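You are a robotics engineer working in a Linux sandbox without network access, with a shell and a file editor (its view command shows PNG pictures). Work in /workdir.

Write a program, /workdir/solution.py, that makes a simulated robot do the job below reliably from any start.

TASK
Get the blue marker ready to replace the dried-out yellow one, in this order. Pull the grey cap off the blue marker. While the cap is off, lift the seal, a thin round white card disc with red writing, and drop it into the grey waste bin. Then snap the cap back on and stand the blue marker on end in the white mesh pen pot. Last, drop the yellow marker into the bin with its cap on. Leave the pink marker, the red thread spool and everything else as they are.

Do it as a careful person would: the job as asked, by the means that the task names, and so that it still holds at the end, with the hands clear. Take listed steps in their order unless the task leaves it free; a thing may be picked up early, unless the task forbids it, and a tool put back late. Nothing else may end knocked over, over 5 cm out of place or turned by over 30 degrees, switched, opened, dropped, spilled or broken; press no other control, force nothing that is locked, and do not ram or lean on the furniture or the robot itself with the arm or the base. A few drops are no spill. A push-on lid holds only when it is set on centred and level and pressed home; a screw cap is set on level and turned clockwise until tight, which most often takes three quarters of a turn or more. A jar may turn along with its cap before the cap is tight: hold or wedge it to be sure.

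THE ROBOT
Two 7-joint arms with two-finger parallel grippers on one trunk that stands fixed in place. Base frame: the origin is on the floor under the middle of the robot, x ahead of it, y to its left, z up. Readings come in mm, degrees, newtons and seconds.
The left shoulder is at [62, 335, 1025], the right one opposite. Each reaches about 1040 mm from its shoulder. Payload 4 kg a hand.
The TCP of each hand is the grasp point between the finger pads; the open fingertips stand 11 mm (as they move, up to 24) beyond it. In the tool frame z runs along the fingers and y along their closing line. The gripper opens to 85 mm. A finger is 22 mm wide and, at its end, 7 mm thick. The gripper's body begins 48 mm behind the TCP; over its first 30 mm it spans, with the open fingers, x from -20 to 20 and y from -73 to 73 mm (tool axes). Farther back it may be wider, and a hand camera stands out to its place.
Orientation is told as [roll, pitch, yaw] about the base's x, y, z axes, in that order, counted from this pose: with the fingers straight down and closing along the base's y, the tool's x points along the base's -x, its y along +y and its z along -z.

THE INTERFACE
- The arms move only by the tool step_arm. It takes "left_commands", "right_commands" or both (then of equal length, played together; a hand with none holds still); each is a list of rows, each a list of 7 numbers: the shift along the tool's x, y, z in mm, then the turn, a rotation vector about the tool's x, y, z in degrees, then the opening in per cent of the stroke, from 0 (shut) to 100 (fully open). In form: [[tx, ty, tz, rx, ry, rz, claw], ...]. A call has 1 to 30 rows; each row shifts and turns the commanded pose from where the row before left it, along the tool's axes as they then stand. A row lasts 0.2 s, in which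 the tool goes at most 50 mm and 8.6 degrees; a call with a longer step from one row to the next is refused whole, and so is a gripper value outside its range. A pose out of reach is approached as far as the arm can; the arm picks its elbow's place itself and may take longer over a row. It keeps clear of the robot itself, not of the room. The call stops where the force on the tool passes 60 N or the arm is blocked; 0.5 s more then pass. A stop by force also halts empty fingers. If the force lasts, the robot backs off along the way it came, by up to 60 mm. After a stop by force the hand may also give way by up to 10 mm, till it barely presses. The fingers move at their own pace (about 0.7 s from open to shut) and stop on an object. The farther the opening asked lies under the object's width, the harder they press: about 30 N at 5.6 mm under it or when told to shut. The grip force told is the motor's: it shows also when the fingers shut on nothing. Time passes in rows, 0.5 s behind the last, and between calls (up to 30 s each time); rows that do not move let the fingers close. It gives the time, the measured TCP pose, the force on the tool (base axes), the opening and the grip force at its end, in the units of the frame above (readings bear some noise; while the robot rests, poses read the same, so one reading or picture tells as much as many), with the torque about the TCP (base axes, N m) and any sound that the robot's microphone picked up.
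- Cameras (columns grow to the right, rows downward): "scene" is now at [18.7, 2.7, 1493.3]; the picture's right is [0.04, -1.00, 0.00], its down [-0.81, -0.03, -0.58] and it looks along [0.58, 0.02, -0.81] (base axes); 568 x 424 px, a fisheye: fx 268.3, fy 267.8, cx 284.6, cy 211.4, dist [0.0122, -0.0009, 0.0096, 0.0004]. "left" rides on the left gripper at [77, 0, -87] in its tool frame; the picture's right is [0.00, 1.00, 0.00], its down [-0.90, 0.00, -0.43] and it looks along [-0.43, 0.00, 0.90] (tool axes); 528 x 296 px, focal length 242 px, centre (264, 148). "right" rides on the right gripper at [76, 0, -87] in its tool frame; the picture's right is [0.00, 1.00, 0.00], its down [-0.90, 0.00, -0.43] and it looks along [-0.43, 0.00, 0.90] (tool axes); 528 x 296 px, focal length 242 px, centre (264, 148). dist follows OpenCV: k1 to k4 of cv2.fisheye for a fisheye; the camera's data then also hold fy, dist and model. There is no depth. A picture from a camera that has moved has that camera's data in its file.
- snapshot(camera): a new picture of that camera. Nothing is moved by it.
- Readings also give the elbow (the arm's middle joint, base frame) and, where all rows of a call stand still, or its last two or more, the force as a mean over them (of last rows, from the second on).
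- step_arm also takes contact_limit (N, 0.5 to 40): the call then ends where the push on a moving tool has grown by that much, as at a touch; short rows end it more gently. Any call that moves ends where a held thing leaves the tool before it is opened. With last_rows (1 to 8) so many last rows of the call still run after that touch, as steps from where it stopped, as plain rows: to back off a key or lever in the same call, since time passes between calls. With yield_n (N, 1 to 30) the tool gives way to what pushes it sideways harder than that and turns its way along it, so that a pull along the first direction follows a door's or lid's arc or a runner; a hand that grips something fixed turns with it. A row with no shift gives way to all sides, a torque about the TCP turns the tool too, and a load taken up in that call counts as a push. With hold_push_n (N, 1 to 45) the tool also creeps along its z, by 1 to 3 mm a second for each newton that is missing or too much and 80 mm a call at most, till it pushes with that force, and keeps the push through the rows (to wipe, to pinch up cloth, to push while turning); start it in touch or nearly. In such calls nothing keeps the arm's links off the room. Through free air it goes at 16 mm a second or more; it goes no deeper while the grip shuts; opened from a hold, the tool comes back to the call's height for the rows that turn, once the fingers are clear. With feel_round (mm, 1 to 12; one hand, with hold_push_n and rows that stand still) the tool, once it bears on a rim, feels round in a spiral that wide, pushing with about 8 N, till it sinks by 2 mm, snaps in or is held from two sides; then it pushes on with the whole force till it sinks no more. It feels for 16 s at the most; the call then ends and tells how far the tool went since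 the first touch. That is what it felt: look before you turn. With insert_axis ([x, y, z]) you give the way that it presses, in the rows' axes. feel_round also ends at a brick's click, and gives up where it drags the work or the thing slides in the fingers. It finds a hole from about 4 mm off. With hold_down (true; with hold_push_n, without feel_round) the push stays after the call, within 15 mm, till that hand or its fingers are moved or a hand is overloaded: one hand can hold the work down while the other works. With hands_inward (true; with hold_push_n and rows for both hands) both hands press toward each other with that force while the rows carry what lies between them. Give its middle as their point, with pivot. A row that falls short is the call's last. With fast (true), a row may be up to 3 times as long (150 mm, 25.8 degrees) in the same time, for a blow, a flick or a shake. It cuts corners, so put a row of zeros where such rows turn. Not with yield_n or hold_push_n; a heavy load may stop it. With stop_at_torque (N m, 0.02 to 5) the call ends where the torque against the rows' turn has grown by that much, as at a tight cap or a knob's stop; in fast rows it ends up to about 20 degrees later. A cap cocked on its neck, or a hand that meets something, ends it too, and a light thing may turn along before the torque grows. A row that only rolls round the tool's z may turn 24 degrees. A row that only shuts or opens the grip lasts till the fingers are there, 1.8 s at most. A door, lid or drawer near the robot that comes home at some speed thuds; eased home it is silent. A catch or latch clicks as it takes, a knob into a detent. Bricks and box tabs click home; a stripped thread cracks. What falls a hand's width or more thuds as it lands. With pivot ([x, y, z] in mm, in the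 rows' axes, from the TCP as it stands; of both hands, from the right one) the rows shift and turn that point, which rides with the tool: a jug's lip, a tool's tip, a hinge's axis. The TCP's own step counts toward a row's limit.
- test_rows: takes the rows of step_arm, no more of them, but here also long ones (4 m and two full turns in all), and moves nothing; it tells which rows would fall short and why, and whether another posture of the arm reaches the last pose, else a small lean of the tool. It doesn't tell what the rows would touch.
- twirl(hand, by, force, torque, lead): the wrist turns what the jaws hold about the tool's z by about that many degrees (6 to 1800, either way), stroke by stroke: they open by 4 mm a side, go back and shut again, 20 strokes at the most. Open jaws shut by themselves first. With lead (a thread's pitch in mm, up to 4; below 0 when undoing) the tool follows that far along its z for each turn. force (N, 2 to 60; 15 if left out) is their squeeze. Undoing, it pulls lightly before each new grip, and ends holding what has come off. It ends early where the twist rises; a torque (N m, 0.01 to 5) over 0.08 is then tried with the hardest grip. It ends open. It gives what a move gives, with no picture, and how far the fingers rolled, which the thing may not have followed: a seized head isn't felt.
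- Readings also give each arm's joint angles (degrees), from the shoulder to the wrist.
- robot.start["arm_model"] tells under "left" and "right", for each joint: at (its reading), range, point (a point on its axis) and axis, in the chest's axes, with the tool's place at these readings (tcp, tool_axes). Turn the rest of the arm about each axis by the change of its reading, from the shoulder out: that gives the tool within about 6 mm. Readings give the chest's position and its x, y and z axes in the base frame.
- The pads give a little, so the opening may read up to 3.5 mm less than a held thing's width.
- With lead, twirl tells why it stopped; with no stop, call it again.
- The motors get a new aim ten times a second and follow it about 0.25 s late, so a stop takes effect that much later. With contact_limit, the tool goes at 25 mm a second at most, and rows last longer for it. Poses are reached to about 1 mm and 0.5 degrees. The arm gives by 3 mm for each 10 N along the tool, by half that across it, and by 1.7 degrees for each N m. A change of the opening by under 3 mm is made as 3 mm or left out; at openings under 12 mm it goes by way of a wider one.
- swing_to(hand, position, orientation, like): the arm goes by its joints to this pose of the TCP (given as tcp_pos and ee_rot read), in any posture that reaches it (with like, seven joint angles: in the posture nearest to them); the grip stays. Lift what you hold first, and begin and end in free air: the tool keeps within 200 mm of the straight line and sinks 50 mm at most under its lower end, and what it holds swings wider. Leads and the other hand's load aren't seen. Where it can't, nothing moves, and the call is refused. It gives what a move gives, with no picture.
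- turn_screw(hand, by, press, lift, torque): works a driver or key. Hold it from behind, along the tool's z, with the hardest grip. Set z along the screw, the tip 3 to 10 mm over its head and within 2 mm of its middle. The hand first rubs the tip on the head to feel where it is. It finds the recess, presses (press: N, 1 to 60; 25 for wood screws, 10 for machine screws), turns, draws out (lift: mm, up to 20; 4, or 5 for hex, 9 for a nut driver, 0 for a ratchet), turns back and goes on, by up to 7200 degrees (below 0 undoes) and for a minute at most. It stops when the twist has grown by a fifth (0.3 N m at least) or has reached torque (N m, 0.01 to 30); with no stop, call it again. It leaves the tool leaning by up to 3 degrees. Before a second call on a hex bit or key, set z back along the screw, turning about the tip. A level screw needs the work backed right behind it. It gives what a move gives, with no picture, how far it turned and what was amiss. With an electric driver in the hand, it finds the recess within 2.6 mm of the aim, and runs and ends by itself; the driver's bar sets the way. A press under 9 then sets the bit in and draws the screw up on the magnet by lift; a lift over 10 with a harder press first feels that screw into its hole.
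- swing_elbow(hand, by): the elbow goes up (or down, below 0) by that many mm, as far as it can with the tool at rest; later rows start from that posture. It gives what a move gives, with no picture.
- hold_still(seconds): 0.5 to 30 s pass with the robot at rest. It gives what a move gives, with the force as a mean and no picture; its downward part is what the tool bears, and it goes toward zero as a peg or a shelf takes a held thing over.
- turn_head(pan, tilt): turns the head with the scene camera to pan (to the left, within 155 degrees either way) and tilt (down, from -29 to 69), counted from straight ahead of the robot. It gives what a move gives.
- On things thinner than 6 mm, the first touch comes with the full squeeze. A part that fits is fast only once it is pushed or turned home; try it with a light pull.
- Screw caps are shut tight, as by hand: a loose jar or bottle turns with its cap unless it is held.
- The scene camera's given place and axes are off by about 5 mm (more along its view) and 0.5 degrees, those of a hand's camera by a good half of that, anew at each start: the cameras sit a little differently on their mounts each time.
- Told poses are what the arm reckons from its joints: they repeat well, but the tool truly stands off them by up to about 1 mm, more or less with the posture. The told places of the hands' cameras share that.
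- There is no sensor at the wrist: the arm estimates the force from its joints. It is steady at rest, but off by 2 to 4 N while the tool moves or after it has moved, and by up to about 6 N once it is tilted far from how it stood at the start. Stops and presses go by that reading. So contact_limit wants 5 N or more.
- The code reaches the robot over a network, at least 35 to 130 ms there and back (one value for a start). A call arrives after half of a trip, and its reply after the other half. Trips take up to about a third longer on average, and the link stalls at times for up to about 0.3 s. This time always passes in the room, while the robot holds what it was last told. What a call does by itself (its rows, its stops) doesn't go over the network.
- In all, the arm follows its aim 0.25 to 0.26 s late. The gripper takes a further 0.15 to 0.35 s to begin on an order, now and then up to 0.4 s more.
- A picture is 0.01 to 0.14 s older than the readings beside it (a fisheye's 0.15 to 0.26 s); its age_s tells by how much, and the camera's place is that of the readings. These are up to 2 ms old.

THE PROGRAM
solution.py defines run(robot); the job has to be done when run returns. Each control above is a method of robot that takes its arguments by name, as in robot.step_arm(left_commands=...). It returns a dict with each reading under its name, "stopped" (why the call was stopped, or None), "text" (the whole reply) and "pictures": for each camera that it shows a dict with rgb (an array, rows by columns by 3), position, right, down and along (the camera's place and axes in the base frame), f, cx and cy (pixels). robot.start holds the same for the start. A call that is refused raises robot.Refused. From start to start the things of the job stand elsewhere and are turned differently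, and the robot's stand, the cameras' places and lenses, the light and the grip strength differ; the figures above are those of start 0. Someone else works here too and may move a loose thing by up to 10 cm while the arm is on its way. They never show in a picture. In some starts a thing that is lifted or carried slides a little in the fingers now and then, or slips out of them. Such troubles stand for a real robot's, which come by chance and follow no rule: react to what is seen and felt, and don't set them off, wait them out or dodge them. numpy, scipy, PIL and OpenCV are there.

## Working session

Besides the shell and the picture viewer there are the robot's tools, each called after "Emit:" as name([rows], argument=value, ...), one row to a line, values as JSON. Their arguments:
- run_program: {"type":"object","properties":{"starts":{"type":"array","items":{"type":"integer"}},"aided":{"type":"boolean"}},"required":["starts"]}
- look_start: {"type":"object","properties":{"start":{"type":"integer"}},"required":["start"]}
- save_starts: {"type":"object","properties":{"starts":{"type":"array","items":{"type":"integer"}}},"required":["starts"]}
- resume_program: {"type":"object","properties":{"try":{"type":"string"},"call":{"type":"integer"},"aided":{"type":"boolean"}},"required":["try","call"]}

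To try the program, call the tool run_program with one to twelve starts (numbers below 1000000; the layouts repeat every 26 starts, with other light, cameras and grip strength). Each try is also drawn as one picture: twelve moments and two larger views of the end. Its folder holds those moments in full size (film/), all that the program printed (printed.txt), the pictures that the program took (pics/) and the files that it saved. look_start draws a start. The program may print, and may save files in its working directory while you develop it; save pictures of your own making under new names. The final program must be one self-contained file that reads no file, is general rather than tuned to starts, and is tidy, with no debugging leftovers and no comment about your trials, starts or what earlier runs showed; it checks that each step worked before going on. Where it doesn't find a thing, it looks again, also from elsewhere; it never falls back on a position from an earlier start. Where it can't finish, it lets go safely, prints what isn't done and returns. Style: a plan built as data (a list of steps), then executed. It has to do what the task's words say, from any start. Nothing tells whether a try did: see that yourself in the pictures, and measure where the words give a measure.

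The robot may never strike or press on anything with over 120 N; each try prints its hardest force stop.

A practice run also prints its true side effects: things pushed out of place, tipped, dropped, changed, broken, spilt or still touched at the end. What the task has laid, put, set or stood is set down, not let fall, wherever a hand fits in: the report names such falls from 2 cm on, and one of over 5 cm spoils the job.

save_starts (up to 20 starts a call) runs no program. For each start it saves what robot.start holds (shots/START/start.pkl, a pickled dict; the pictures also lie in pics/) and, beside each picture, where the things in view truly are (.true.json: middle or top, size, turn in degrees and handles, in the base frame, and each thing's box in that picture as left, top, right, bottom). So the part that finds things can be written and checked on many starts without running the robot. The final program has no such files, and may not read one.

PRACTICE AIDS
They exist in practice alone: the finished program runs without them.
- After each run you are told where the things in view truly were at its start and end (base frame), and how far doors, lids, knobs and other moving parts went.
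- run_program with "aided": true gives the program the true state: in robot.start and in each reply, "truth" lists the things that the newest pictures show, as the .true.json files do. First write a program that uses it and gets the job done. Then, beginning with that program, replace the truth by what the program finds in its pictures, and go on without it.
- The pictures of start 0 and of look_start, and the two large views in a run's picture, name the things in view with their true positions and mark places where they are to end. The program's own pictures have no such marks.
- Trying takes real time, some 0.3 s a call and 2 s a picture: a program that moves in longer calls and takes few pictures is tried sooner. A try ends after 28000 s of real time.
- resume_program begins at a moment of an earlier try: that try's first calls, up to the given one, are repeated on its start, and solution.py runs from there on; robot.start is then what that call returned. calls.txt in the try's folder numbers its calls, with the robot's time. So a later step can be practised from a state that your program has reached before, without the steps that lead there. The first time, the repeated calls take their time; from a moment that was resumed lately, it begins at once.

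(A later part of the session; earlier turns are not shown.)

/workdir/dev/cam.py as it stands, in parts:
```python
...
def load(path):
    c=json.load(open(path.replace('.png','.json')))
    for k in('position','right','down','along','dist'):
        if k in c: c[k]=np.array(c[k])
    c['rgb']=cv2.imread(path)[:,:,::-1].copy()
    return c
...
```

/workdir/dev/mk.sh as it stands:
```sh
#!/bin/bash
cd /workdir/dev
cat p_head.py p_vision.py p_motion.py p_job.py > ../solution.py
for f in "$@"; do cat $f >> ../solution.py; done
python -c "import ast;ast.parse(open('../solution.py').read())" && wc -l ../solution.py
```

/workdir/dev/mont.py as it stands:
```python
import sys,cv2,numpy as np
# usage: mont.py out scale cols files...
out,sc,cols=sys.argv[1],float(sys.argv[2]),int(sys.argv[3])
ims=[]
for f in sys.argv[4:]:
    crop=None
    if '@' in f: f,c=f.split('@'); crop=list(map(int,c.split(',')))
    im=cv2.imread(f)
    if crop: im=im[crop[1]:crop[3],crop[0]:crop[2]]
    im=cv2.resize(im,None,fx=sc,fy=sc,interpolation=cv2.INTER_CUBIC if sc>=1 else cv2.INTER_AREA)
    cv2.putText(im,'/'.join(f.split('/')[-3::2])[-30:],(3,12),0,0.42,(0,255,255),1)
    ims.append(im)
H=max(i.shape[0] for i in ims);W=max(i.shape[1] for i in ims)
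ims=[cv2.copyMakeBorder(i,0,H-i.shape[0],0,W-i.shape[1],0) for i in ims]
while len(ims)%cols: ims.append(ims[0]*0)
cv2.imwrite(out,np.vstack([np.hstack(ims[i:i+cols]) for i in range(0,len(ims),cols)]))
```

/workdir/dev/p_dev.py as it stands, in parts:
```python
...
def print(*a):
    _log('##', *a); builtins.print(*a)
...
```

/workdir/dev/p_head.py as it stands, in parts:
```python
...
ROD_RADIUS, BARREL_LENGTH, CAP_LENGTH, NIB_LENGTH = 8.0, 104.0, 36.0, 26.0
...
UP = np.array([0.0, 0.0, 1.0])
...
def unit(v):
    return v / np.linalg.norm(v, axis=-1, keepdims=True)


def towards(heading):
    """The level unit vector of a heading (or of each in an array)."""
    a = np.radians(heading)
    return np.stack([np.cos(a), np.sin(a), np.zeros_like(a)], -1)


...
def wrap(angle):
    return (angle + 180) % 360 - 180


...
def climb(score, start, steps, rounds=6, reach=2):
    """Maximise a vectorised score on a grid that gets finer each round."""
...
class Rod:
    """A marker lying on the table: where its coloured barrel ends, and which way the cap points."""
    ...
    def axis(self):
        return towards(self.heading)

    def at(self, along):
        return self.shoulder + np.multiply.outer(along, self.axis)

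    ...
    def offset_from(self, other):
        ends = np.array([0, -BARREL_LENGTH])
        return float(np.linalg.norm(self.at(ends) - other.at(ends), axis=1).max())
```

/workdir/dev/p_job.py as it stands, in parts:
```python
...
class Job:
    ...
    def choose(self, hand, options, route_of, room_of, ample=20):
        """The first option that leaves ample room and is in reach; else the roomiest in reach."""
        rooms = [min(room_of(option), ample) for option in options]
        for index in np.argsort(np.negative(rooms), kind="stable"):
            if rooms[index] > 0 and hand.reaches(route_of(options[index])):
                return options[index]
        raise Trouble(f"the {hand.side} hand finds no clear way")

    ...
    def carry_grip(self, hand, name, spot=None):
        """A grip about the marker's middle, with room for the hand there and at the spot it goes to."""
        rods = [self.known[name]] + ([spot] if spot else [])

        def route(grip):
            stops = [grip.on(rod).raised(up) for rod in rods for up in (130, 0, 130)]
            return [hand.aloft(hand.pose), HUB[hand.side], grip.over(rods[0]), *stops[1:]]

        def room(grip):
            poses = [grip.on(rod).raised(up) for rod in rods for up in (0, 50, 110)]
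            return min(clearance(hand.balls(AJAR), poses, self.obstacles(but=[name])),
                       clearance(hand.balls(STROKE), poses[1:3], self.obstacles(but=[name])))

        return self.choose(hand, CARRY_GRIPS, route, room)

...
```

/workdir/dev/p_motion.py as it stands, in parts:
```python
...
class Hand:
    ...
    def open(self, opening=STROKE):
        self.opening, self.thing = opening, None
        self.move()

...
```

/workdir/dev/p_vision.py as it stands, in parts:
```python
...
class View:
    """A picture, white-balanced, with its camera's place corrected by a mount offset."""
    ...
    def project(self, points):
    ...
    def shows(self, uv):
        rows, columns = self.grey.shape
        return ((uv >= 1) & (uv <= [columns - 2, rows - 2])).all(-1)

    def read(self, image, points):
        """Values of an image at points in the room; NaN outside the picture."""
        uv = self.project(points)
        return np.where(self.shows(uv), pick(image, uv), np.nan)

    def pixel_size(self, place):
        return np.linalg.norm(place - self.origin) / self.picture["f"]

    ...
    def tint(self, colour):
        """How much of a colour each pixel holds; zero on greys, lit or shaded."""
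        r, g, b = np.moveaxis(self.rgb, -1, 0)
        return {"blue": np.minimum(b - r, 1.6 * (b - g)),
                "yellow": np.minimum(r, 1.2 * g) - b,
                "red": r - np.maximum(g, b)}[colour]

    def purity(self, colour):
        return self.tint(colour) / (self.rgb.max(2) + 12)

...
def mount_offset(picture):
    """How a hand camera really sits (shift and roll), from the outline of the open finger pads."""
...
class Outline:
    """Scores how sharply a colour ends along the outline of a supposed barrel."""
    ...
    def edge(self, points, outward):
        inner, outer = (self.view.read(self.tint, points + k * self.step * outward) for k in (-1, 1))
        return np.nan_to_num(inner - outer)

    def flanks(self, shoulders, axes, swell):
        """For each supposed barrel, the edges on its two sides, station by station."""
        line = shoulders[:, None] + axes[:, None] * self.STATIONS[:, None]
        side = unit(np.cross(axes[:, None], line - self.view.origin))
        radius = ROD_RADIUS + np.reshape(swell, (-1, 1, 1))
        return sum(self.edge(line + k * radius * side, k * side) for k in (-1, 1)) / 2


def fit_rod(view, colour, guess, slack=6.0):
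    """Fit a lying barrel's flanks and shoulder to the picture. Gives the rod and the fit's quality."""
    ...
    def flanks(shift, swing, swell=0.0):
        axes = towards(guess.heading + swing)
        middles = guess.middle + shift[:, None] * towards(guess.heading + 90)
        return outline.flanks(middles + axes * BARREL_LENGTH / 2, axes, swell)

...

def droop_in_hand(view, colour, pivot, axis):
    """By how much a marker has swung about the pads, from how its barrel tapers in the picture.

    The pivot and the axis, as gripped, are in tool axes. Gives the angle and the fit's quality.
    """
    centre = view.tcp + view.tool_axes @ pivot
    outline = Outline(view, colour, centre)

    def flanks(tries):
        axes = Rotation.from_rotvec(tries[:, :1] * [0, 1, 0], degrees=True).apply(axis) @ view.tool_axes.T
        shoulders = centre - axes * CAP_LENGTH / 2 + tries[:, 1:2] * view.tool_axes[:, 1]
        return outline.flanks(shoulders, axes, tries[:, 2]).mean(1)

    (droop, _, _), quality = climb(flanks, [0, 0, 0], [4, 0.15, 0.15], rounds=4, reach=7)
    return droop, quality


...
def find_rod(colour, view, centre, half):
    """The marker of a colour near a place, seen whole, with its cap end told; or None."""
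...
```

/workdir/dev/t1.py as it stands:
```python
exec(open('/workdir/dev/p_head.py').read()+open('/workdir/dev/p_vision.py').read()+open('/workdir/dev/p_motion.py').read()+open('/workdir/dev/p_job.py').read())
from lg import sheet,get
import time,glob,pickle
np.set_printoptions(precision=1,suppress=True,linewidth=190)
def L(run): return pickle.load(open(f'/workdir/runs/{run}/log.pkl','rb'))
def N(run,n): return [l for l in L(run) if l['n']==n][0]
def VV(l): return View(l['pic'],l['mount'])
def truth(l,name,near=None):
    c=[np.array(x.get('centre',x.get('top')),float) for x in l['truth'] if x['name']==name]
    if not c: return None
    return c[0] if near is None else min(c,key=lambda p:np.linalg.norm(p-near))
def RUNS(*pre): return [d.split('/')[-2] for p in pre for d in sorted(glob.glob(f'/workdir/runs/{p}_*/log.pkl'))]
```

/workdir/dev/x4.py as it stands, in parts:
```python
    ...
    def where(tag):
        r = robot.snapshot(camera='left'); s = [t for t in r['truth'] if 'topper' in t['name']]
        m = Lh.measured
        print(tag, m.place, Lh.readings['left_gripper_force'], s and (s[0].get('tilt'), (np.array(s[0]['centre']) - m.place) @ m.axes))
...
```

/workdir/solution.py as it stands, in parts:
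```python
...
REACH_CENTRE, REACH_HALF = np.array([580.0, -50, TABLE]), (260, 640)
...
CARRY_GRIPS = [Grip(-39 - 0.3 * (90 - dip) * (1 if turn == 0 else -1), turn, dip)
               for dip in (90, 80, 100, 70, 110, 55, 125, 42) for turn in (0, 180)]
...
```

```bash
cd /workdir/runs/047_start610/pics; python /workdir/dev/mont.py /tmp/m.png 1 3 151_right.png 153_right.png 172_right.png 180_right.png 182_right.png 189_right.png 191_right.png 210_right.png 212_right.png 233_right.png 235_right.png 322_right.png; cat 182_right.json; cat /workdir/dev/cam.py | head -40
```

```text
{"position": [529.0, -226.7, 905.8], "right": [0.9651, 0.2617, -0.004], "down": [0.2379, -0.8705, 0.4308], "along": [0.1093, -0.4167, -0.9025], "f": 241.6, "cx": 264.0, "cy": 148.0, "age_s": 0.021}import json,cv2,numpy as np
def load(path):
    c=json.load(open(path.replace('.png','.json')))
    for k in('position','right','down','along','dist'):
        if k in c: c[k]=np.array(c[k])
    c['rgb']=cv2.imread(path)[:,:,::-1].copy()
    return c
def project(c,P):
    P=np.asarray(P,float)-c['position']
    x,y,z=P@c['right'],P@c['down'],P@c['along']
    if c.get('model')=='fisheye':
        r=np.hypot(x,y)+1e-9; t=np.arctan2(r,z); k=c['dist']
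        td=t*(1+k[0]*t**2+k[1]*t**4+k[2]*t**6+k[3]*t**8)
        return np.stack([c['cx']+c['f']*td*x/r,c['cy']+c['fy']*td*y/r],-1)
    return np.stack([c['cx']+c['f']*x/z,c['cy']+c['f']*y/z],-1)
def ortho(c,cx,cy,z,half,res):
    g=np.arange(-half,half+1e-6,res)
    X,Y=np.meshgrid(cx-g,cy-g,indexing='ij')
    uv=project(c,np.stack([X,Y,X*0+z],-1)).astype(np.float32)
    return cv2.remap(c['rgb'],uv[...,0],uv[...,1],cv2.INTER_CUBIC)
def grid(im,half,res,step=10):
    im=im.copy()
    for v in np.arange(-(half//step)*step,half+1,step):
        p=int(round((v+half)/res))
        col=(255,0,0) if v==0 else (0,255,0)
        im[p:p+1,::4]=col; im[::4,p:p+1]=col
    return im
```

View /tmp/m.png

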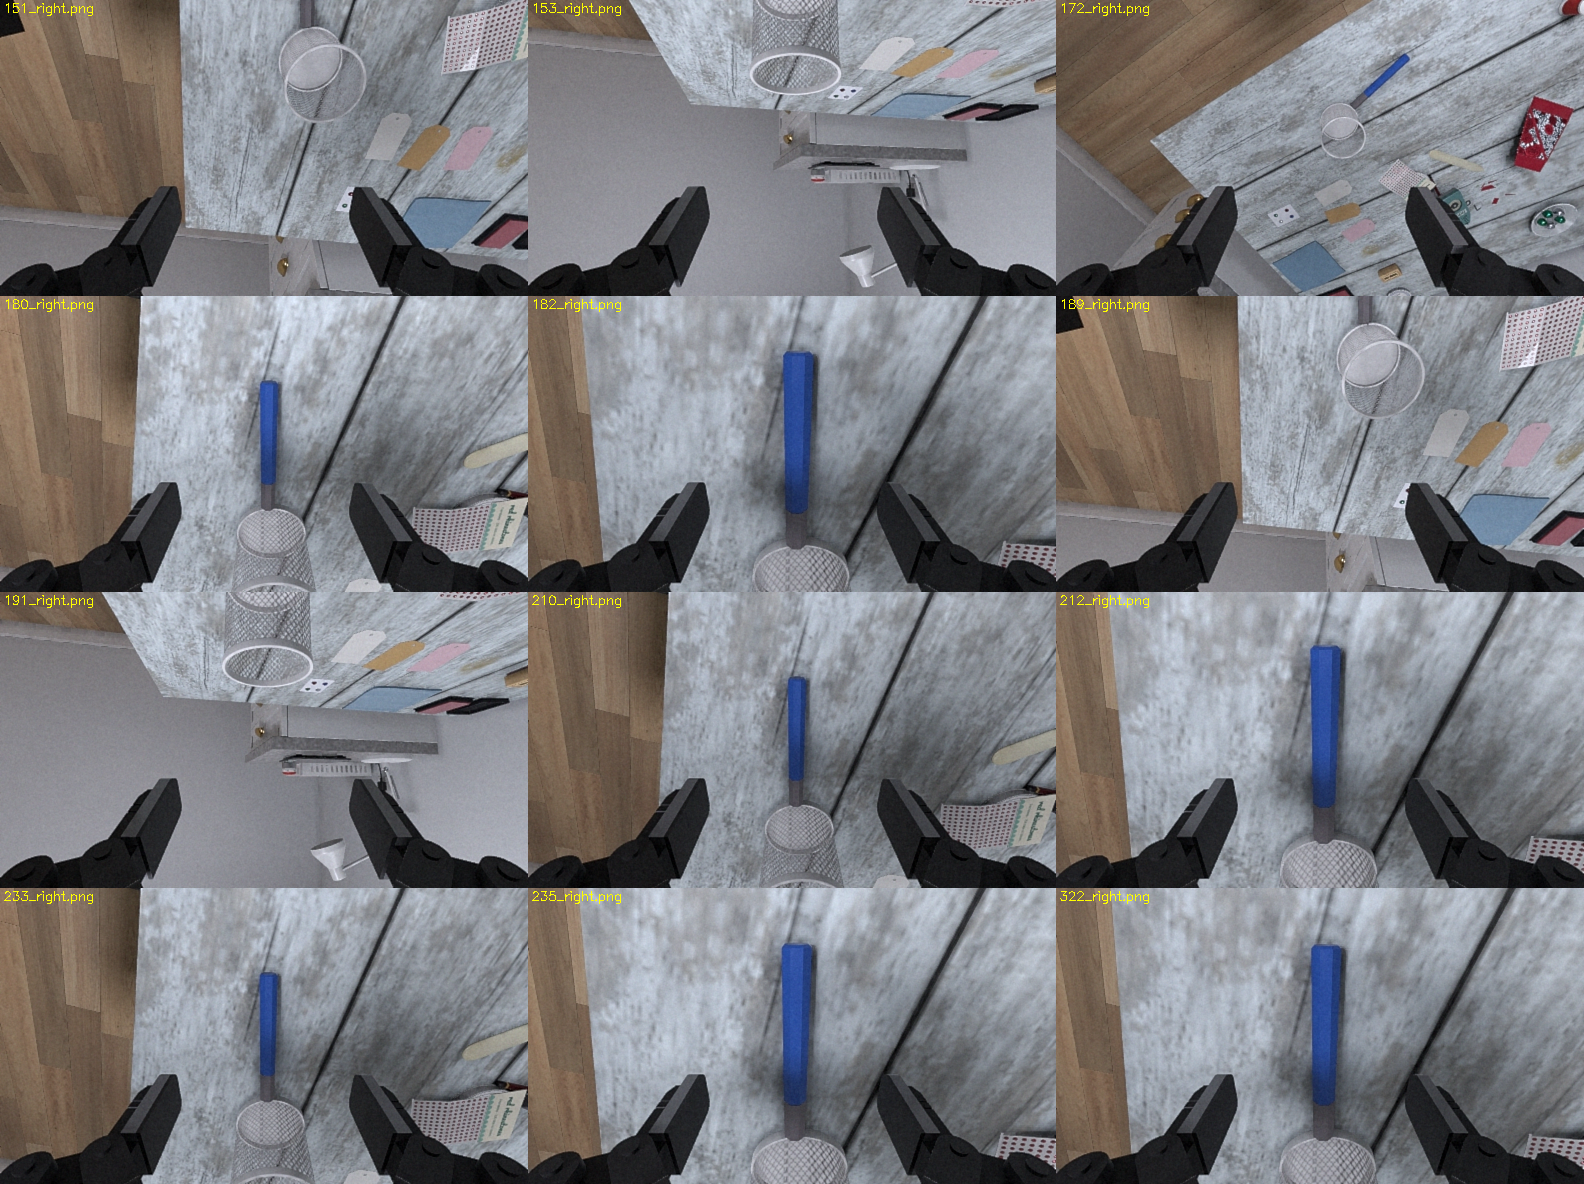

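```bash
cd /workdir/dev; cat > t60.py <<'E'
exec(open('t1.py').read())
from cam import load
P='/workdir/runs/047_start610/pics/'
def V(n):
    p=load(P+n+'.png'); m,q=mount_offset(p); return View(p,m)
v=V('180_right'); rod=find_rod('blue',v,np.array([553,-300,768.]),170); print(rod)
for n in ['180_right','182_right','212_right','235_right']:
    v=V(n); r,q=fit_rod(v,'blue',rod); print(n,r,q, find_rod('blue',v,rod.middle,170))
    o=Outline(v,'blue',rod.middle)
    al=np.arange(-40,12,3.)
    print(np.round(v.read(o.tint,r.at(al)+6*UP),2).tolist())
    print(np.round(v.read(v.purity('blue'),r.at(al)+6*UP),2).tolist())
    print(np.round(o.flanks(r.shoulder[None],r.axis[None],0)[0],2).tolist())
E
python t60.py; python mont.py /tmp/m.png 3 2 ../runs/047_start610/pics/182_right.png@180,30,360,290 ../runs/047_start610/pics/180_right.png@180,30,360,290
```

```text
Rod(shoulder=array([ 560.3, -337.7,  768. ]), heading=np.float64(-74.91761302947998))
180_right Rod(shoulder=array([ 560.3, -337.7,  768. ]), heading=np.float64(-74.91761302947998)) 0.26790565252304077 Rod(shoulder=array([ 560.3, -337.7,  768. ]), heading=np.float64(-74.90549964904785))
[0.7599999904632568, 0.7300000190734863, 0.6899999976158142, 0.699999988079071, 0.6700000166893005, 0.6800000071525574, 0.6700000166893005, 0.6499999761581421, 0.6399999856948853, 0.6499999761581421, 0.6600000262260437, 0.6700000166893005, 0.699999988079071, 0.6200000047683716, 0.20000000298023224, -0.009999999776482582, -0.019999999552965164, -0.0]
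[0.5799999833106995, 0.6000000238418579, 0.5699999928474426, 0.6100000143051147, 0.5799999833106995, 0.6000000238418579, 0.6000000238418579, 0.5799999833106995, 0.5799999833106995, 0.5799999833106995, 0.6000000238418579, 0.6000000238418579, 0.6100000143051147, 0.5699999928474426, 0.1899999976158142, -0.029999999329447746, -0.019999999552965164, -0.0]
[0.4399999976158142, 0.5199999809265137, 0.5099999904632568, 0.5099999904632568, 0.47999998927116394, 0.49000000953674316, 0.4699999988079071, 0.5, 0.49000000953674316, 0.4699999988079071, 0.46000000834465027, 0.46000000834465027, 0.46000000834465027, 0.46000000834465027, 0.44999998807907104, 0.4300000071525574, 0.41999998688697815, 0.4300000071525574, 0.41999998688697815, 0.4000000059604645, 0.3799999952316284, 0.3700000047683716, 0.3400000035762787, 0.3499999940395355, 0.33000001311302185, 0.3199999928474426, 0.30000001192092896, 0.30000001192092896, 0.3100000023841858, 0.28999999165534973, 0.30000001192092896, 0.28999999165534973, 0.3100000023841858, 0.3100000023841858]
182_right Rod(shoulder=array([ 561.9, -338.6,  768. ]), heading=np.float64(-75.81761302947999)) 0.18679577112197876 None
[0.8600000143051147, 0.8299999833106995, 0.8100000023841858, 0.7699999809265137, 0.7300000190734863, 0.699999988079071, 0.6200000047683716, 0.5799999833106995, 0.5600000023841858, 0.5600000023841858, 0.5299999713897705, 0.5299999713897705, 0.5299999713897705, 0.5400000214576721, 0.20999999344348907, -0.019999999552965164, -0.019999999552965164, -0.009999999776482582]
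[0.6299999952316284, 0.6299999952316284, 0.6299999952316284, 0.6200000047683716, 0.6100000143051147, 0.6200000047683716, 0.6000000238418579, 0.5799999833106995, 0.5899999737739563, 0.5899999737739563, 0.5699999928474426, 0.5699999928474426, 0.5799999833106995, 0.5899999737739563, 0.3199999928474426, -0.029999999329447746, -0.029999999329447746, -0.009999999776482582]
[0.5, 0.47999998927116394, 0.44999998807907104, 0.4300000071525574, 0.4300000071525574, 0.44999998807907104, 0.46000000834465027, 0.44999998807907104, 0.44999998807907104, 0.4300000071525574, 0.44999998807907104, 0.44999998807907104, 0.46000000834465027, 0.44999998807907104, 0.4399999976158142, 0.41999998688697815, 0.41999998688697815, 0.4099999964237213, 0.4000000059604645, 0.4099999964237213, 0.38999998569488525, 0.3799999952316284, 0.3499999940395355, 0.3400000035762787, 0.3400000035762787, 0.33000001311302185, 0.3100000023841858, 0.2800000011920929, 0.25999999046325684, 0.23999999463558197, 0.23999999463558197, 0.23999999463558197, 0.2199999988079071, 0.2199999988079071]
212_right Rod(shoulder=array([ 561. , -337.5,  768. ]), heading=np.float64(-74.58011302947997)) 0.17656278610229492 None
[0.8799999952316284, 0.8700000047683716, 0.8100000023841858, 0.7799999713897705, 0.7400000095367432, 0.699999988079071, 0.6600000262260437, 0.6000000238418579, 0.5699999928474426, 0.5400000214576721, 0.5400000214576721, 0.49000000953674316, 0.5099999904632568, 0.5099999904632568, 0.17000000178813934, -0.009999999776482582, -0.009999999776482582, -0.009999999776482582]
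[0.6299999952316284, 0.6399999856948853, 0.6399999856948853, 0.6299999952316284, 0.5899999737739563, 0.5899999737739563, 0.5799999833106995, 0.5899999737739563, 0.5799999833106995, 0.5699999928474426, 0.5799999833106995, 0.5400000214576721, 0.5600000023841858, 0.5600000023841858, 0.20999999344348907, -0.0, -0.019999999552965164, -0.009999999776482582]
[0.4300000071525574, 0.5, 0.4699999988079071, 0.4699999988079071, 0.46000000834465027, 0.44999998807907104, 0.46000000834465027, 0.4300000071525574, 0.44999998807907104, 0.44999998807907104, 0.4399999976158142, 0.44999998807907104, 0.44999998807907104, 0.41999998688697815, 0.41999998688697815, 0.41999998688697815, 0.41999998688697815, 0.4300000071525574, 0.41999998688697815, 0.4000000059604645, 0.4099999964237213, 0.4099999964237213, 0.38999998569488525, 0.36000001430511475, 0.3400000035762787, 0.3499999940395355, 0.30000001192092896, 0.28999999165534973, 0.25999999046325684, 0.23999999463558197, 0.23000000417232513, 0.2199999988079071, 0.20999999344348907, 0.20999999344348907]
235_right Rod(shoulder=array([ 561.2, -337.2,  768. ]), heading=np.float64(-74.58011302947997)) 0.1814369112253189 None
[0.8799999952316284, 0.8500000238418579, 0.800000011920929, 0.7699999809265137, 0.7300000190734863, 0.6899999976158142, 0.6200000047683716, 0.5699999928474426, 0.5400000214576721, 0.5299999713897705, 0.49000000953674316, 0.5099999904632568, 0.5199999809265137, 0.5199999809265137, 0.1599999964237213, -0.019999999552965164, -0.019999999552965164, -0.019999999552965164]
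[0.6299999952316284, 0.6399999856948853, 0.6200000047683716, 0.6399999856948853, 0.5899999737739563, 0.6399999856948853, 0.6000000238418579, 0.5799999833106995, 0.5699999928474426, 0.5899999737739563, 0.5400000214576721, 0.5699999928474426, 0.5699999928474426, 0.5899999737739563, 0.25, -0.029999999329447746, -0.03999999910593033, -0.019999999552965164]
[0.4099999964237213, 0.5, 0.47999998927116394, 0.47999998927116394, 0.47999998927116394, 0.47999998927116394, 0.49000000953674316, 0.4699999988079071, 0.4699999988079071, 0.47999998927116394, 0.46000000834465027, 0.4699999988079071, 0.44999998807907104, 0.41999998688697815, 0.38999998569488525, 0.4300000071525574, 0.41999998688697815, 0.38999998569488525, 0.4099999964237213, 0.4099999964237213, 0.38999998569488525, 0.3700000047683716, 0.36000001430511475, 0.3700000047683716, 0.3400000035762787, 0.3199999928474426, 0.2800000011920929, 0.25999999046325684, 0.23999999463558197, 0.23000000417232513, 0.2199999988079071, 0.2199999988079071, 0.20999999344348907, 0.2199999988079071]
```

View /tmp/m.png

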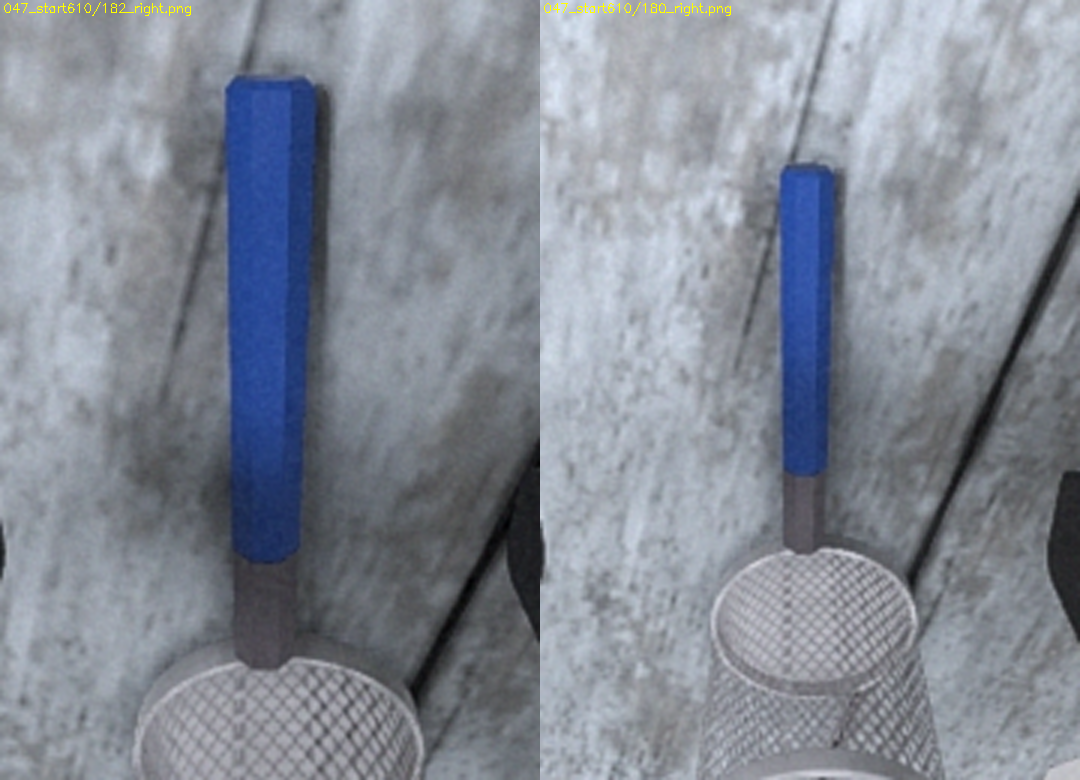

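```bash
cd /workdir/dev; cat lg.py | head -30; cat p_dev.py | head -60; ls ../runs/*/log.pkl | wc -l; ls ../runs/*/log.pkl | sed 's#../runs/##; s#_.*##' | uniq -c | tr '\n' ' '; nproc; python - <<'E'
import pickle,glob
f=sorted(glob.glob('/workdir/runs/*/log.pkl'))[-8]
l=pickle.load(open(f,'rb')); print(f,len(l)); 
for x in l[:40]:
    if 'pic' in x: print({k:(v if k not in('pic','truth') else '..') for k,v in x.items()}); print(x['truth'][:3]); break
E
```

```text
import pickle,sys,cv2,numpy as np
def get(run,tag,cam=None):
    return [l for l in pickle.load(open(f'/workdir/runs/{run}/log.pkl','rb')) if l['tag']==tag and cam in(None,l['cam'])]
def sheet(ims,cols,out='/workdir/pics/a.png',sc=1):
    ims=[cv2.resize(i,None,fx=sc,fy=sc,interpolation=cv2.INTER_CUBIC if sc>=1 else cv2.INTER_AREA) for i in ims]
    H=max(i.shape[0] for i in ims);W=max(i.shape[1] for i in ims)
    ims=[cv2.copyMakeBorder(i,0,H-i.shape[0],0,W-i.shape[1],0) for i in ims]
    while len(ims)%cols: ims.append(ims[0]*0)
    cv2.imwrite(out,np.vstack([np.hstack(ims[i:i+cols]) for i in range(0,len(ims),cols)])[:,:,::-1])


# ------------------------------------------------ development logging only
import builtins, json, pickle
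_run = run
def _log(*a):
    with open('log.txt', 'a') as f: f.write(' '.join(map(str, a)) + '\n')
def print(*a):
    _log('##', *a); builtins.print(*a)
np.set_printoptions(precision=1, suppress=True, linewidth=200)
FAULTS = []
def _inject(s, name, k, tag):
    f = s.fault
    if f and name == 'step_arm' and f[0] == 'drop':
        side = 'left' if 'left_commands' in k else 'right'; rows = k[side + '_commands']; hand = getattr(s.job, side)
        if hand.holding == f[1] and hand.pose.place[2] + (40 if 'travel' in tag or 'pinch' in tag else 0) > hand.picked_up_at.place[2] + 20 and any(rows[0][:6]):
            if len(rows) <= f[2]: f[2] -= len(rows)
            else:
                n = f[2]; s.fault = s.more.pop() if s.more else None
                rows = [list(r) for r in rows[:n + 3]] + [[0.0] * 7]
                for r in rows[n:]: r[6] = 12 if f[1] == 'seal' else 35
                s.r.step_arm(**{side + '_commands': rows}); s.n += 1
                r = dict(s.r.step_arm(**{side + '_commands': [[0.0] * 7]})); r['stopped'] = 'INJECTED: the held thing left the tool'
                return r
    return getattr(s.r, name)(**k)
class _Spy:
    def __init__(s, r):
        s.r, s.start, s.Refused, s.n, s.T, s.pics = r, r.start, r.Refused, 0, {}, []
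        s.rng = np.random.default_rng(int(sum(p['rgb'].sum() for p in r.start.get('pictures', {}).values())))
        s.fault, s.more = FAULTS[s.rng.integers(len(FAULTS))](s.rng) if FAULTS else None, []
        if s.fault: print('FAULT', s.fault)
    def __getattr__(s, name):
        import sys
        def call(**k):
            f = sys._getframe(1); st = []
            while f and len(st) < 12:
                st.append(f.f_code.co_name); f = f.f_back
            st = [x for x in st if x not in ('move', 'swing', 'look', 'succeeds', 'run', '<genexpr>', '<lambda>', '<module>', 'main', 'wrapped', '_run_code', '_run_module_as_main')][:3]
            tag = '<'.join(st)
            try: r = _inject(s, name, k, tag)
            except s.Refused as e:
                _log(s.n, name, tag, 'REFUSED', e); raise
            s.n += 1
            if name == 'test_rows':
                if 'every row' not in r['text']: _log(s.n, 'test', tag, r['text'][:260].replace('\n', ' '))
            elif name == 'snapshot':
                c = k['camera']; s.pics.append(dict(n=s.n, tag=tag, cam=c, pic=r['pictures'][c], truth=r.get('truth'), known=repr(s.job.known), mount=getattr(s.job, c).mount if c != 'scene' else np.zeros(4)))
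                tr = [f"{t['name'][:10]}{[round(x) for x in t.get('centre', t.get('top'))]}/{t.get('yaw')}/{t.get('tilt')}" for t in r.get('truth') or [] if t['name'] in ('marker', 'marker cap', 'pen pot', 'waste bin', 'round greeting topper', 'thread spool') and t.get('centre', t.get('top'))[0] < 860]
                new = [t for t in tr if t.split('/')[0] not in s.T]; s.T.update({t.split('/')[0]: 1 for t in tr}); _log(s.n, 'snap', c, tag, *new)
            elif name != 'turn_head':
                h = k.get('hand') or ('left' if 'left_commands' in k else 'right')
                ex = [x for x in r['text'].split('\n') if not x.startswith(('left', 'right', 'chest', 'head', 'clock'))]
                _log(s.n, h[0], tag, r['clock'], np.array(r[h + '_tcp_pos']), 'F', r[h + '_ft_force'], 'w', r[h + '_grip_width'], 'q', np.round(r[h + '_joint angles']).astype(int), *ex)
            return r
        return call
def _wrap(name):
    f = getattr(Job, name)
    def wrapped(self, *a, **k):
        had = name == 'locate' and a[0] in self.known
        r = f(self, *a, **k)
139
      1 006       1 007       8 008       1 010       8 011      12 012      12 013       1 014       1 015       1 016      10 017      10 018       6 019       1 020       1 021       8 022       1 023       6 024       8 025       6 026       8 027       1 028       1 029       1 030       1 032       1 033       4 034      12 035       1 038       2 039       2 042       1 044       1 046 2
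/workdir/runs/035_start173/log.pkl 35
{'n': 5, 'tag': 'look_from<locate<survey', 'cam': 'left', 'pic': '..', 'truth': '..', 'known': '{}', 'mount': array([0., 0., 0., 0.])}
[{'name': 'marker', 'centre': [650.0, -202.0, 768.0], 'size': [16.0, 16.0, 130.0], 'yaw': -90.0, 'tilt': 90, 'foot_top_z': [760.0, 776.0]}, {'name': 'round greeting topper', 'centre': [650.0, -60.0, 803.0], 'size': [50.0, 50.0, 0.0], 'yaw': -90.0, 'tilt': 0, 'foot_top_z': [803.0, 803.0]}, {'name': 'bin', 'top': [581.0, 261.0, 764.0], 'size': [144.0, 144.0], 'yaw': 95.0}]
```

```bash
cd /workdir/dev; cat > t61.py <<'E'
exec(open('t1.py').read())
from numpy import array
old_fit=fit_rod
def new_fit(view, colour, guess, slack=6.0):
    outline = Outline(view, colour, guess.middle)
    def flanks(shift, swing, swell=0.0):
        axes = towards(guess.heading + swing)
        middles = guess.middle + shift[:, None] * towards(guess.heading + 90)
        return outline.flanks(middles + axes * BARREL_LENGTH / 2, axes, swell)
    rough, _ = climb(lambda tries: flanks(*tries.T).mean(1), [0, 0], [slack / 8] * 2, rounds=2, reach=8)
    best, _ = climb(lambda tries: flanks(*tries.T).mean(1), [*rough, 0], [0.3] * 3, rounds=4)
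    straightness = np.sort(flanks(*best[:, None])[0])[-10:].mean()
    heading = guess.heading + best[1]
    middle = guess.middle + best[0] * towards(guess.heading + 90)
    rod = Rod(middle + towards(heading) * BARREL_LENGTH / 2, wrap(heading))
    side = unit(np.cross(rod.axis, rod.shoulder - view.origin))
    facing = np.cross(side, rod.axis)
    facing *= np.sign(facing @ (view.origin - rod.shoulder))
    arc = ROD_RADIUS * towards(np.linspace(-50, 50, 9))[:, :2] @ np.array([facing, side])
    (along,), sharpness = climb(lambda tries: outline.edge(rod.at(tries[:, 0])[:, None] + arc, rod.axis).mean(1),
                                [0], [slack / 12], rounds=4, reach=24)
    within, beyond = (np.nan_to_num(view.read(outline.tint, rod.at(along + k * np.array([6, 9, 12]))[:, None] + arc)).mean() for k in (-1, 1))
    slant = np.linalg.norm(np.cross(rod.axis, unit(rod.shoulder - view.origin)))
    sh2 = outline.edge(rod.at(along)[None] + arc, rod.axis/slant).mean()
    return Rod(rod.at(along), rod.heading), (straightness, sharpness, sh2, within, beyond)
rng=np.random.default_rng(0)
out=[]
for run in RUNS('025','026','027','034','035','039','042','044','046','024','022'):
    for l in L(run):
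        if 'watch' not in l['tag'] or l['cam']=='scene': continue
        known=eval(l['known'])
        # known was logged before the pop
        v=VV(l)
        for colour in ('blue','yellow'):
            if colour not in known: continue
            k=known[colour]
            if v.pixel_size(k.middle)>1.2 or not v.shows(v.project(k.shoulder)): continue
            r,q=new_fit(v,colour,k)
            if q[0]<0.3 or r.offset_from(k)>6: continue
            out.append((run,l['n'],l['tag'],colour,0,0,q))
            for t in range(2):
                g=Rod(r.shoulder+r.axis*rng.choice([-1,1])*rng.uniform(14,90)+towards(r.heading+90)*rng.choice([0,0,8,20])*rng.normal(), r.heading+rng.normal()*3)
                r2,q2=new_fit(v,colour,g)
                out.append((run,l['n'],l['tag'],colour,1,r2.offset_from(r),q2))
pickle.dump(out,open('/tmp/t61.pkl','wb'))
E
time python t61.py; cat > t62.py <<'E'
import pickle,numpy as np
o=pickle.load(open('/tmp/t61.pkl','rb'))
Q=np.array([x[6] for x in o]); good=np.array([x[4]==0 for x in o]); bad=np.array([x[4]==1 and x[5]>5 for x in o])
st,sh,sh2,w,b=Q.T; b=np.maximum(b,0)
for nm,q in dict(old=sh-b, slant=sh2-b, shade=sh/np.clip(w,.5,1)-b, both=sh2/np.clip(w,.5,1)-b, both2=(sh2-b)/np.clip(w,.5,1)).items():
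    q=np.minimum(q,st)
    print(nm,good.sum(),np.round(np.percentile(q[good],[0,1,2,5,20,50]),2),(q[good]<.3).sum(),(q[good]<.22).sum(),'bad',bad.sum(),np.round(np.percentile(q[bad],[90,99,100]),2),(q[bad]>.22).sum(),(q[bad]>.3).sum())
for i in np.argsort(np.where(good,q,9))[:12]: print(o[i][:4],np.round(Q[i],2))
print()
for i in np.argsort(-np.where(bad,q,-9))[:8]: print(o[i][:4],round(o[i][5]),np.round(Q[i],2))
E
python t62.py
```

```text
old 932 [0.33 0.36 0.38 0.4  0.44 0.48] 0 0 bad 1852 [0.02 0.07 0.14] 0 0
slant 932 [0.34 0.39 0.4  0.42 0.46 0.5 ] 0 0 bad 1852 [0.02 0.07 0.14] 0 0
shade 932 [0.34 0.4  0.42 0.44 0.48 0.52] 0 0 bad 1852 [0.09 0.2  0.31] 12 1
both 932 [0.35 0.41 0.42 0.44 0.48 0.52] 0 0 bad 1852 [0.1  0.22 0.34] 20 1
both2 932 [0.35 0.41 0.42 0.44 0.48 0.52] 0 0 bad 1852 [0.04 0.13 0.21] 0 0
('025_start150', 210, 'watch<take<bin_yellow', 'yellow') [0.52 0.35 0.35 0.97 0.01]
('024_start142', 122, 'watch<take<recap', 'blue') [0.37 0.43 0.45 0.58 0.02]
('024_start141', 24, 'watch<take<uncap', 'blue') [ 0.39  0.4   0.42  0.52 -0.03]
('042_start413', 20, 'watch<take<make_room', 'blue') [ 0.39  0.45  0.47  0.51 -0.03]
('039_start413', 20, 'watch<take<make_room', 'blue') [ 0.4   0.45  0.47  0.51 -0.04]
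('024_start141', 99, 'watch<take<recap', 'blue') [0.4  0.35 0.37 0.47 0.02]
('024_start143', 94, 'watch<take<recap', 'blue') [0.4  0.36 0.38 0.43 0.03]
('024_start143', 22, 'watch<take<uncap', 'blue') [ 0.4   0.4   0.42  0.46 -0.02]
('024_start143', 157, 'watch<take<bin_yellow', 'yellow') [0.4  0.44 0.46 0.71 0.01]
('025_start150', 208, 'watch<take<bin_yellow', 'yellow') [0.49 0.39 0.4  0.95 0.01]
('024_start141', 26, 'watch<take<uncap', 'blue') [ 0.41  0.45  0.47  0.58 -0.04]
('024_start141', 165, 'watch<take<bin_yellow', 'yellow') [0.41 0.45 0.47 0.73 0.02]

('035_start167', 89, 'watch<take<recap', 'blue') 11 [0.43 0.11 0.12 0.33 0.01]
('024_start144', 89, 'watch<take<recap', 'blue') 21 [ 0.53  0.08  0.09  0.04 -0.  ]
('022_start131', 122, 'watch<take<recap', 'blue') 21 [ 0.5   0.08  0.08  0.01 -0.01]
('024_start142', 172, 'watch<cap_gap<line_up_cap', 'blue') 13 [0.36 0.09 0.09 0.22 0.  ]
('022_start135', 125, 'watch<take<recap', 'blue') 22 [0.5  0.08 0.08 0.03 0.  ]
('025_start147', 119, 'watch<take<uncap', 'blue') 54 [0.24 0.36 0.36 0.91 0.22]
('024_start145', 91, 'watch<cap_gap<line_up_cap', 'blue') 25 [ 0.47  0.07  0.07  0.01 -0.04]
('024_start142', 98, 'watch<take<recap', 'blue') 20 [ 0.52  0.07  0.07 -0.   -0.03]
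real	1m4.815s
user	1m3.881s
sys	0m0.884s
```

```bash
cd /workdir/dev; sed -n '1,/^rng=/p' t61.py > t63.py; cat >> t63.py <<'E'
from cam import load
P='/workdir/runs/047_start610/pics/'
def V(n):
    p=load(P+n+'.png'); m,q=mount_offset(p); return View(p,m)
v=V('180_right'); rod=find_rod('blue',v,np.array([553,-300,768.]),170); print(rod)
for n in ['180_right','182_right','212_right','235_right']:
    v=V(n); r,q=new_fit(v,'blue',rod); print(n,r,[round(float(x),2) for x in q], v.pixel_size(r.middle), v.pixel_size(r.shoulder))
    o=Outline(v,'blue',rod.middle); u=v.project(r.shoulder+8*UP).round().astype(int)
    np.set_printoptions(precision=2)
    print(o.tint[u[1]-8:u[1]+8,u[0]], v.grey[u[1]-8:u[1]+8,u[0]].round())
E
python t63.py
```

```text
Rod(shoulder=array([ 560.3, -337.7,  768. ]), heading=np.float64(-74.91761302947998))
180_right Rod(shoulder=array([ 560.3, -337.7,  768. ]), heading=np.float64(-74.91761302947998)) [0.49, 0.27, 0.32, 0.62, -0.01] 0.9708493908234569 1.0751607059357577
[ 0.67  0.66  0.67  0.69  0.7   0.69  0.64  0.52  0.32  0.13  0.02 -0.02 -0.02 -0.02 -0.02 -0.01] [64. 67. 64. 65. 66. 65. 66. 69. 67. 78. 78. 77. 80. 84. 80. 82.]
182_right Rod(shoulder=array([ 561.91, -338.57,  768.  ]), heading=np.float64(-75.81761302947999)) [0.47, 0.19, 0.24, 0.49, -0.02] 0.6300756036735581 0.7460126743468714
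[ 0.51  0.53  0.54  0.55  0.55  0.54  0.51  0.4   0.25  0.09  0.01 -0.01 -0.01 -0.01 -0.01 -0.02] [59. 54. 56. 54. 54. 52. 51. 52. 40. 60. 62. 62. 60. 63. 63. 64.]
212_right Rod(shoulder=array([ 561.05, -337.45,  768.  ]), heading=np.float64(-74.58011302947997)) [0.46, 0.18, 0.22, 0.48, -0.01] 0.6195510211714294 0.7340946219386975
[ 0.51  0.52  0.51  0.51  0.51  0.52  0.5   0.41  0.26  0.11  0.03  0.01 -0.01 -0.02 -0.02 -0.02] [54. 54. 56. 56. 54. 58. 55. 55. 52. 65. 63. 64. 64. 63. 62. 58.]
235_right Rod(shoulder=array([ 561.16, -337.16,  768.  ]), heading=np.float64(-74.58011302947997)) [0.48, 0.18, 0.23, 0.47, -0.02] 0.6202516029721806 0.7359955064116915
[ 0.51  0.52  0.51  0.5   0.51  0.52  0.46  0.35  0.19  0.06  0.   -0.02 -0.02 -0.01 -0.01 -0.03] [50. 54. 54. 54. 53. 54. 55. 49. 41. 63. 61. 62. 65. 61. 59. 66.]
```

```bash
cd /workdir/dev; python - <<'E'
s=open('p_vision.py').read()
old=s[s.index("    side = unit(np.cross(rod.axis, rod.shoulder - view.origin))\n    facing"):s.index("def droop_in_hand")]
new='''    side = np.cross(rod.axis, unit(rod.shoulder - view.origin))
    facing, onward = np.cross(rod.axis, unit(side)), rod.axis / max(np.linalg.norm(side), 0.6)
    arc = ROD_RADIUS * towards(np.linspace(-50, 50, 9))[:, :2] @ np.array([facing, unit(side)])
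    (along,), sharpness = climb(lambda tries: outline.edge(rod.at(tries[:, 0])[:, None] + arc, onward).mean(1),
                                [0], [slack / 12], rounds=4, reach=24)
    within, beyond = (np.nan_to_num(view.read(outline.tint, rod.at(along + steps)[:, None] + arc)).mean()
                      for steps in np.outer([-1, 1], [6, 9, 12]))
    return Rod(rod.at(along), rod.heading), min(straightness, (sharpness - max(beyond, 0)) / np.clip(within, 0.5, 1))


'''
open('p_vision.py','w').write(s.replace(old,new))
E
cat > t64.py <<'E'
exec(open('t1.py').read())
from numpy import array
import sys
G={}; exec(open('bak8/solution.py').read(),G)
# sign check of facing
rng=np.random.default_rng(1)
for _ in range(5):
    ax=towards(rng.uniform(0,360)); ray=unit(rng.normal(size=3)); side=np.cross(ax,ray); print(round(np.cross(ax,unit(side))@-ray,2),end=' ')
print()
d=[];diff=[];n=0
for run in RUNS(*sys.argv[1:]):
    for l in L(run):
        v=VV(l)
        if 'watch' in l['tag'] and l['cam']!='scene':
            known=eval(l['known'])
            for colour in('blue','yellow'):
                if colour in known and v.pixel_size(known[colour].middle)<1.2:
                    a,qa=G['fit_rod'](v,colour,known[colour]); b,qb=fit_rod(v,colour,known[colour])
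                    if qa>.3: d.append(((b.shoulder-a.shoulder)@a.axis,qa,qb))
                    elif qb>.3: print('now passes',run,l['n'],l['tag'],colour,round(qa,2),round(qb,2),b.offset_from(known[colour]))
        elif any(t in l['tag'] for t in('locate','overview','look_from','bin_yellow')):
            for colour in('blue','yellow'):
                a=G['find_rod'](colour,v,REACH_CENTRE,REACH_HALF); b=find_rod(colour,v,REACH_CENTRE,REACH_HALF); n+=1
                if (a is None)!=(b is None) or (a is not None and b.offset_from(a)>3):
                    t=truth(l,'marker',(b or a).at(-39))
                    print(run,l['n'],l['cam'],colour,a is not None,b is not None,None if t is None or b is None else np.round(b.at(-39)-t))
d=np.array(d); np.set_printoptions(precision=2); print(n,len(d),np.percentile(d,[0,1,50,99,100],axis=0))
E
(python t64.py 035 039 042 046 > /tmp/a.txt &  python t64.py 025 027 > /tmp/b.txt; wait); cat /tmp/a.txt /tmp/b.txt
```

```text
0.84 0.68 0.89 0.9 0.45 
035_start165 82 scene blue False True [-6.  1.  0.]
035_start166 61 scene blue False True [1. 6. 0.]
035_start168 61 scene blue False True [-1.  4.  0.]
035_start171 59 scene blue False True [-8. -3.  0.]
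039_start179 100 scene blue False True [ 3. -1.  0.]
046_start531 24 scene blue False True [-18.   2.   0.]
278 269 [[-0.12  0.36  0.39]
 [-0.06  0.37  0.41]
 [ 0.    0.49  0.53]
 [ 0.06  0.59  0.6 ]
 [ 0.06  0.61  0.61]]
0.84 0.68 0.89 0.9 0.45 
027_start159 80 scene blue False True [5. 5. 0.]
027_start159 145 scene blue False True [5. 5. 0.]
027_start160 59 scene blue False True [-9.  0.  0.]
027_start160 118 scene blue False True [-9.  0.  0.]
478 261 [[-0.13  0.33  0.35]
 [-0.06  0.38  0.41]
 [ 0.    0.49  0.53]
 [ 0.06  0.6   0.61]
 [ 0.06  0.62  0.62]]
```

```bash
cd /workdir/dev; python - <<'E'
s=open('p_job.py').read()
s=s.replace('''        """A grip about the marker's middle, with room for the hand there and at the spot it goes to."""
        rods = [self.known[name]] + ([spot] if spot else [])
''','''        """A grip about the marker's middle, with room for the hand there and at the spot it goes to.

        Each time that the marker had to be searched for again, the choice begins with another grip.
        """
        rods, first = [self.known[name]] + ([spot] if spot else []), (self.searches[name] - 1) % 6
''')
s=s.replace("return self.choose(hand, CARRY_GRIPS, route, room)","return self.choose(hand, CARRY_GRIPS[first:] + CARRY_GRIPS[:first], route, room)")
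open('p_job.py','w').write(s)
E
./mk.sh; awk 'length>120' ../solution.py; diff bak8/solution.py ../solution.py
```

```text
1398 ../solution.py
307,311c307,310
<     side = unit(np.cross(rod.axis, rod.shoulder - view.origin))
<     facing = np.cross(side, rod.axis)
<     facing *= np.sign(facing @ (view.origin - rod.shoulder))
<     arc = ROD_RADIUS * towards(np.linspace(-50, 50, 9))[:, :2] @ np.array([facing, side])
<     (along,), sharpness = climb(lambda tries: outline.edge(rod.at(tries[:, 0])[:, None] + arc, rod.axis).mean(1),
---
>     side = np.cross(rod.axis, unit(rod.shoulder - view.origin))
>     facing, onward = np.cross(rod.axis, unit(side)), rod.axis / max(np.linalg.norm(side), 0.6)
>     arc = ROD_RADIUS * towards(np.linspace(-50, 50, 9))[:, :2] @ np.array([facing, unit(side)])
>     (along,), sharpness = climb(lambda tries: outline.edge(rod.at(tries[:, 0])[:, None] + arc, onward).mean(1),
313,314c312,314
<     beyond = np.nan_to_num(view.read(outline.tint, rod.at(along + np.array([6, 9, 12]))[:, None] + arc))
<     return Rod(rod.at(along), rod.heading), min(straightness, sharpness - max(beyond.mean(), 0))
---
>     within, beyond = (np.nan_to_num(view.read(outline.tint, rod.at(along + steps)[:, None] + arc)).mean()
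>                       for steps in np.outer([-1, 1], [6, 9, 12]))
>     return Rod(rod.at(along), rod.heading), min(straightness, (sharpness - max(beyond, 0)) / np.clip(within, 0.5, 1))
996,997c996,1000
<         """A grip about the marker's middle, with room for the hand there and at the spot it goes to."""
<         rods = [self.known[name]] + ([spot] if spot else [])
---
>         """A grip about the marker's middle, with room for the hand there and at the spot it goes to.
> 
>         Each time that the marker had to be searched for again, the choice begins with another grip.
>         """
>         rods, first = [self.known[name]] + ([spot] if spot else []), (self.searches[name] - 1) % 6
1008c1011
<         return self.choose(hand, CARRY_GRIPS, route, room)
---
>         return self.choose(hand, CARRY_GRIPS[first:] + CARRY_GRIPS[:first], route, room)
```

Emit:
run_program(starts=[610], aided=false)

```text
start 610: the program ran to its end; ended at 149 s after 127 calls; force stops 0; side effects: none; picture: runs/048_start610/film.png
truly, at the start (base frame, mm): marker middle [600.0, -102.0, 768.0], turned -90.0 degrees; round greeting topper middle [600.0, 40.0, 803.0], turned -90.0 degrees; pen pot top [588.0, -411.0, 764.0], turned -15.0 degrees; marker middle [580.0, 138.0, 768.0], turned -90.0 degrees; waste bin middle [529.0, 345.0, 895.0], turned -95.0 degrees
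truly, at the end (base frame, mm): marker middle [587.0, -411.0, 829.0], turned 102.0 degrees; round greeting topper middle [525.0, 370.0, 764.0], turned -101.0 degrees; bin top [529.0, 345.0, 764.0], turned -95.0 degrees; pen pot top [588.0, -411.0, 764.0], turned -15.0 degrees; marker middle [536.0, 342.0, 772.0], turned -57.0 degrees; marker cap middle [587.0, -411.0, 886.0], turned 102.0 degrees; waste bin middle [529.0, 345.0, 895.0], turned -95.0 degrees; pen pot middle [588.0, -411.0, 809.0], turned -15.0 degrees
truly, parts that move: gift box lip turns from 0 (shut) to 36 (open) degrees: -0 at the start, -0 to -0 on the way, -0 at the end; tapered flap turns from 90 (shut) to -2 (open) degrees: -2 at the start, -2 to -2 on the way, -2 at the end; gift box side turns from 0 (shut) to 10 (open) degrees: 0 at the start, 0 to 0 on the way, 0 at the end; square flap turns from 90 (shut) to 6 (open) degrees: 6 at the start, 6 to 6 on the way, 6 at the end; rhinestone pack end turns from -30 (shut) to 30 (open) degrees: 16.5 at the start, 16.5 to 16.5 on the way, 16.5 at the end; gift box lip turns from 0 (shut) to 36 (open) degrees: -0 at the start, -0 to -0 on the way, -0 at the end; gift box lip turns from 0 (shut) to 36 (open) degrees: -0 at the start, -0 to -0 on the way, -0 at the end; card blank front turns from 0 (shut) to 150 (open) degrees: 30 at the start, 30 to 30 on the way, 30 at the end
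The job is done.
```

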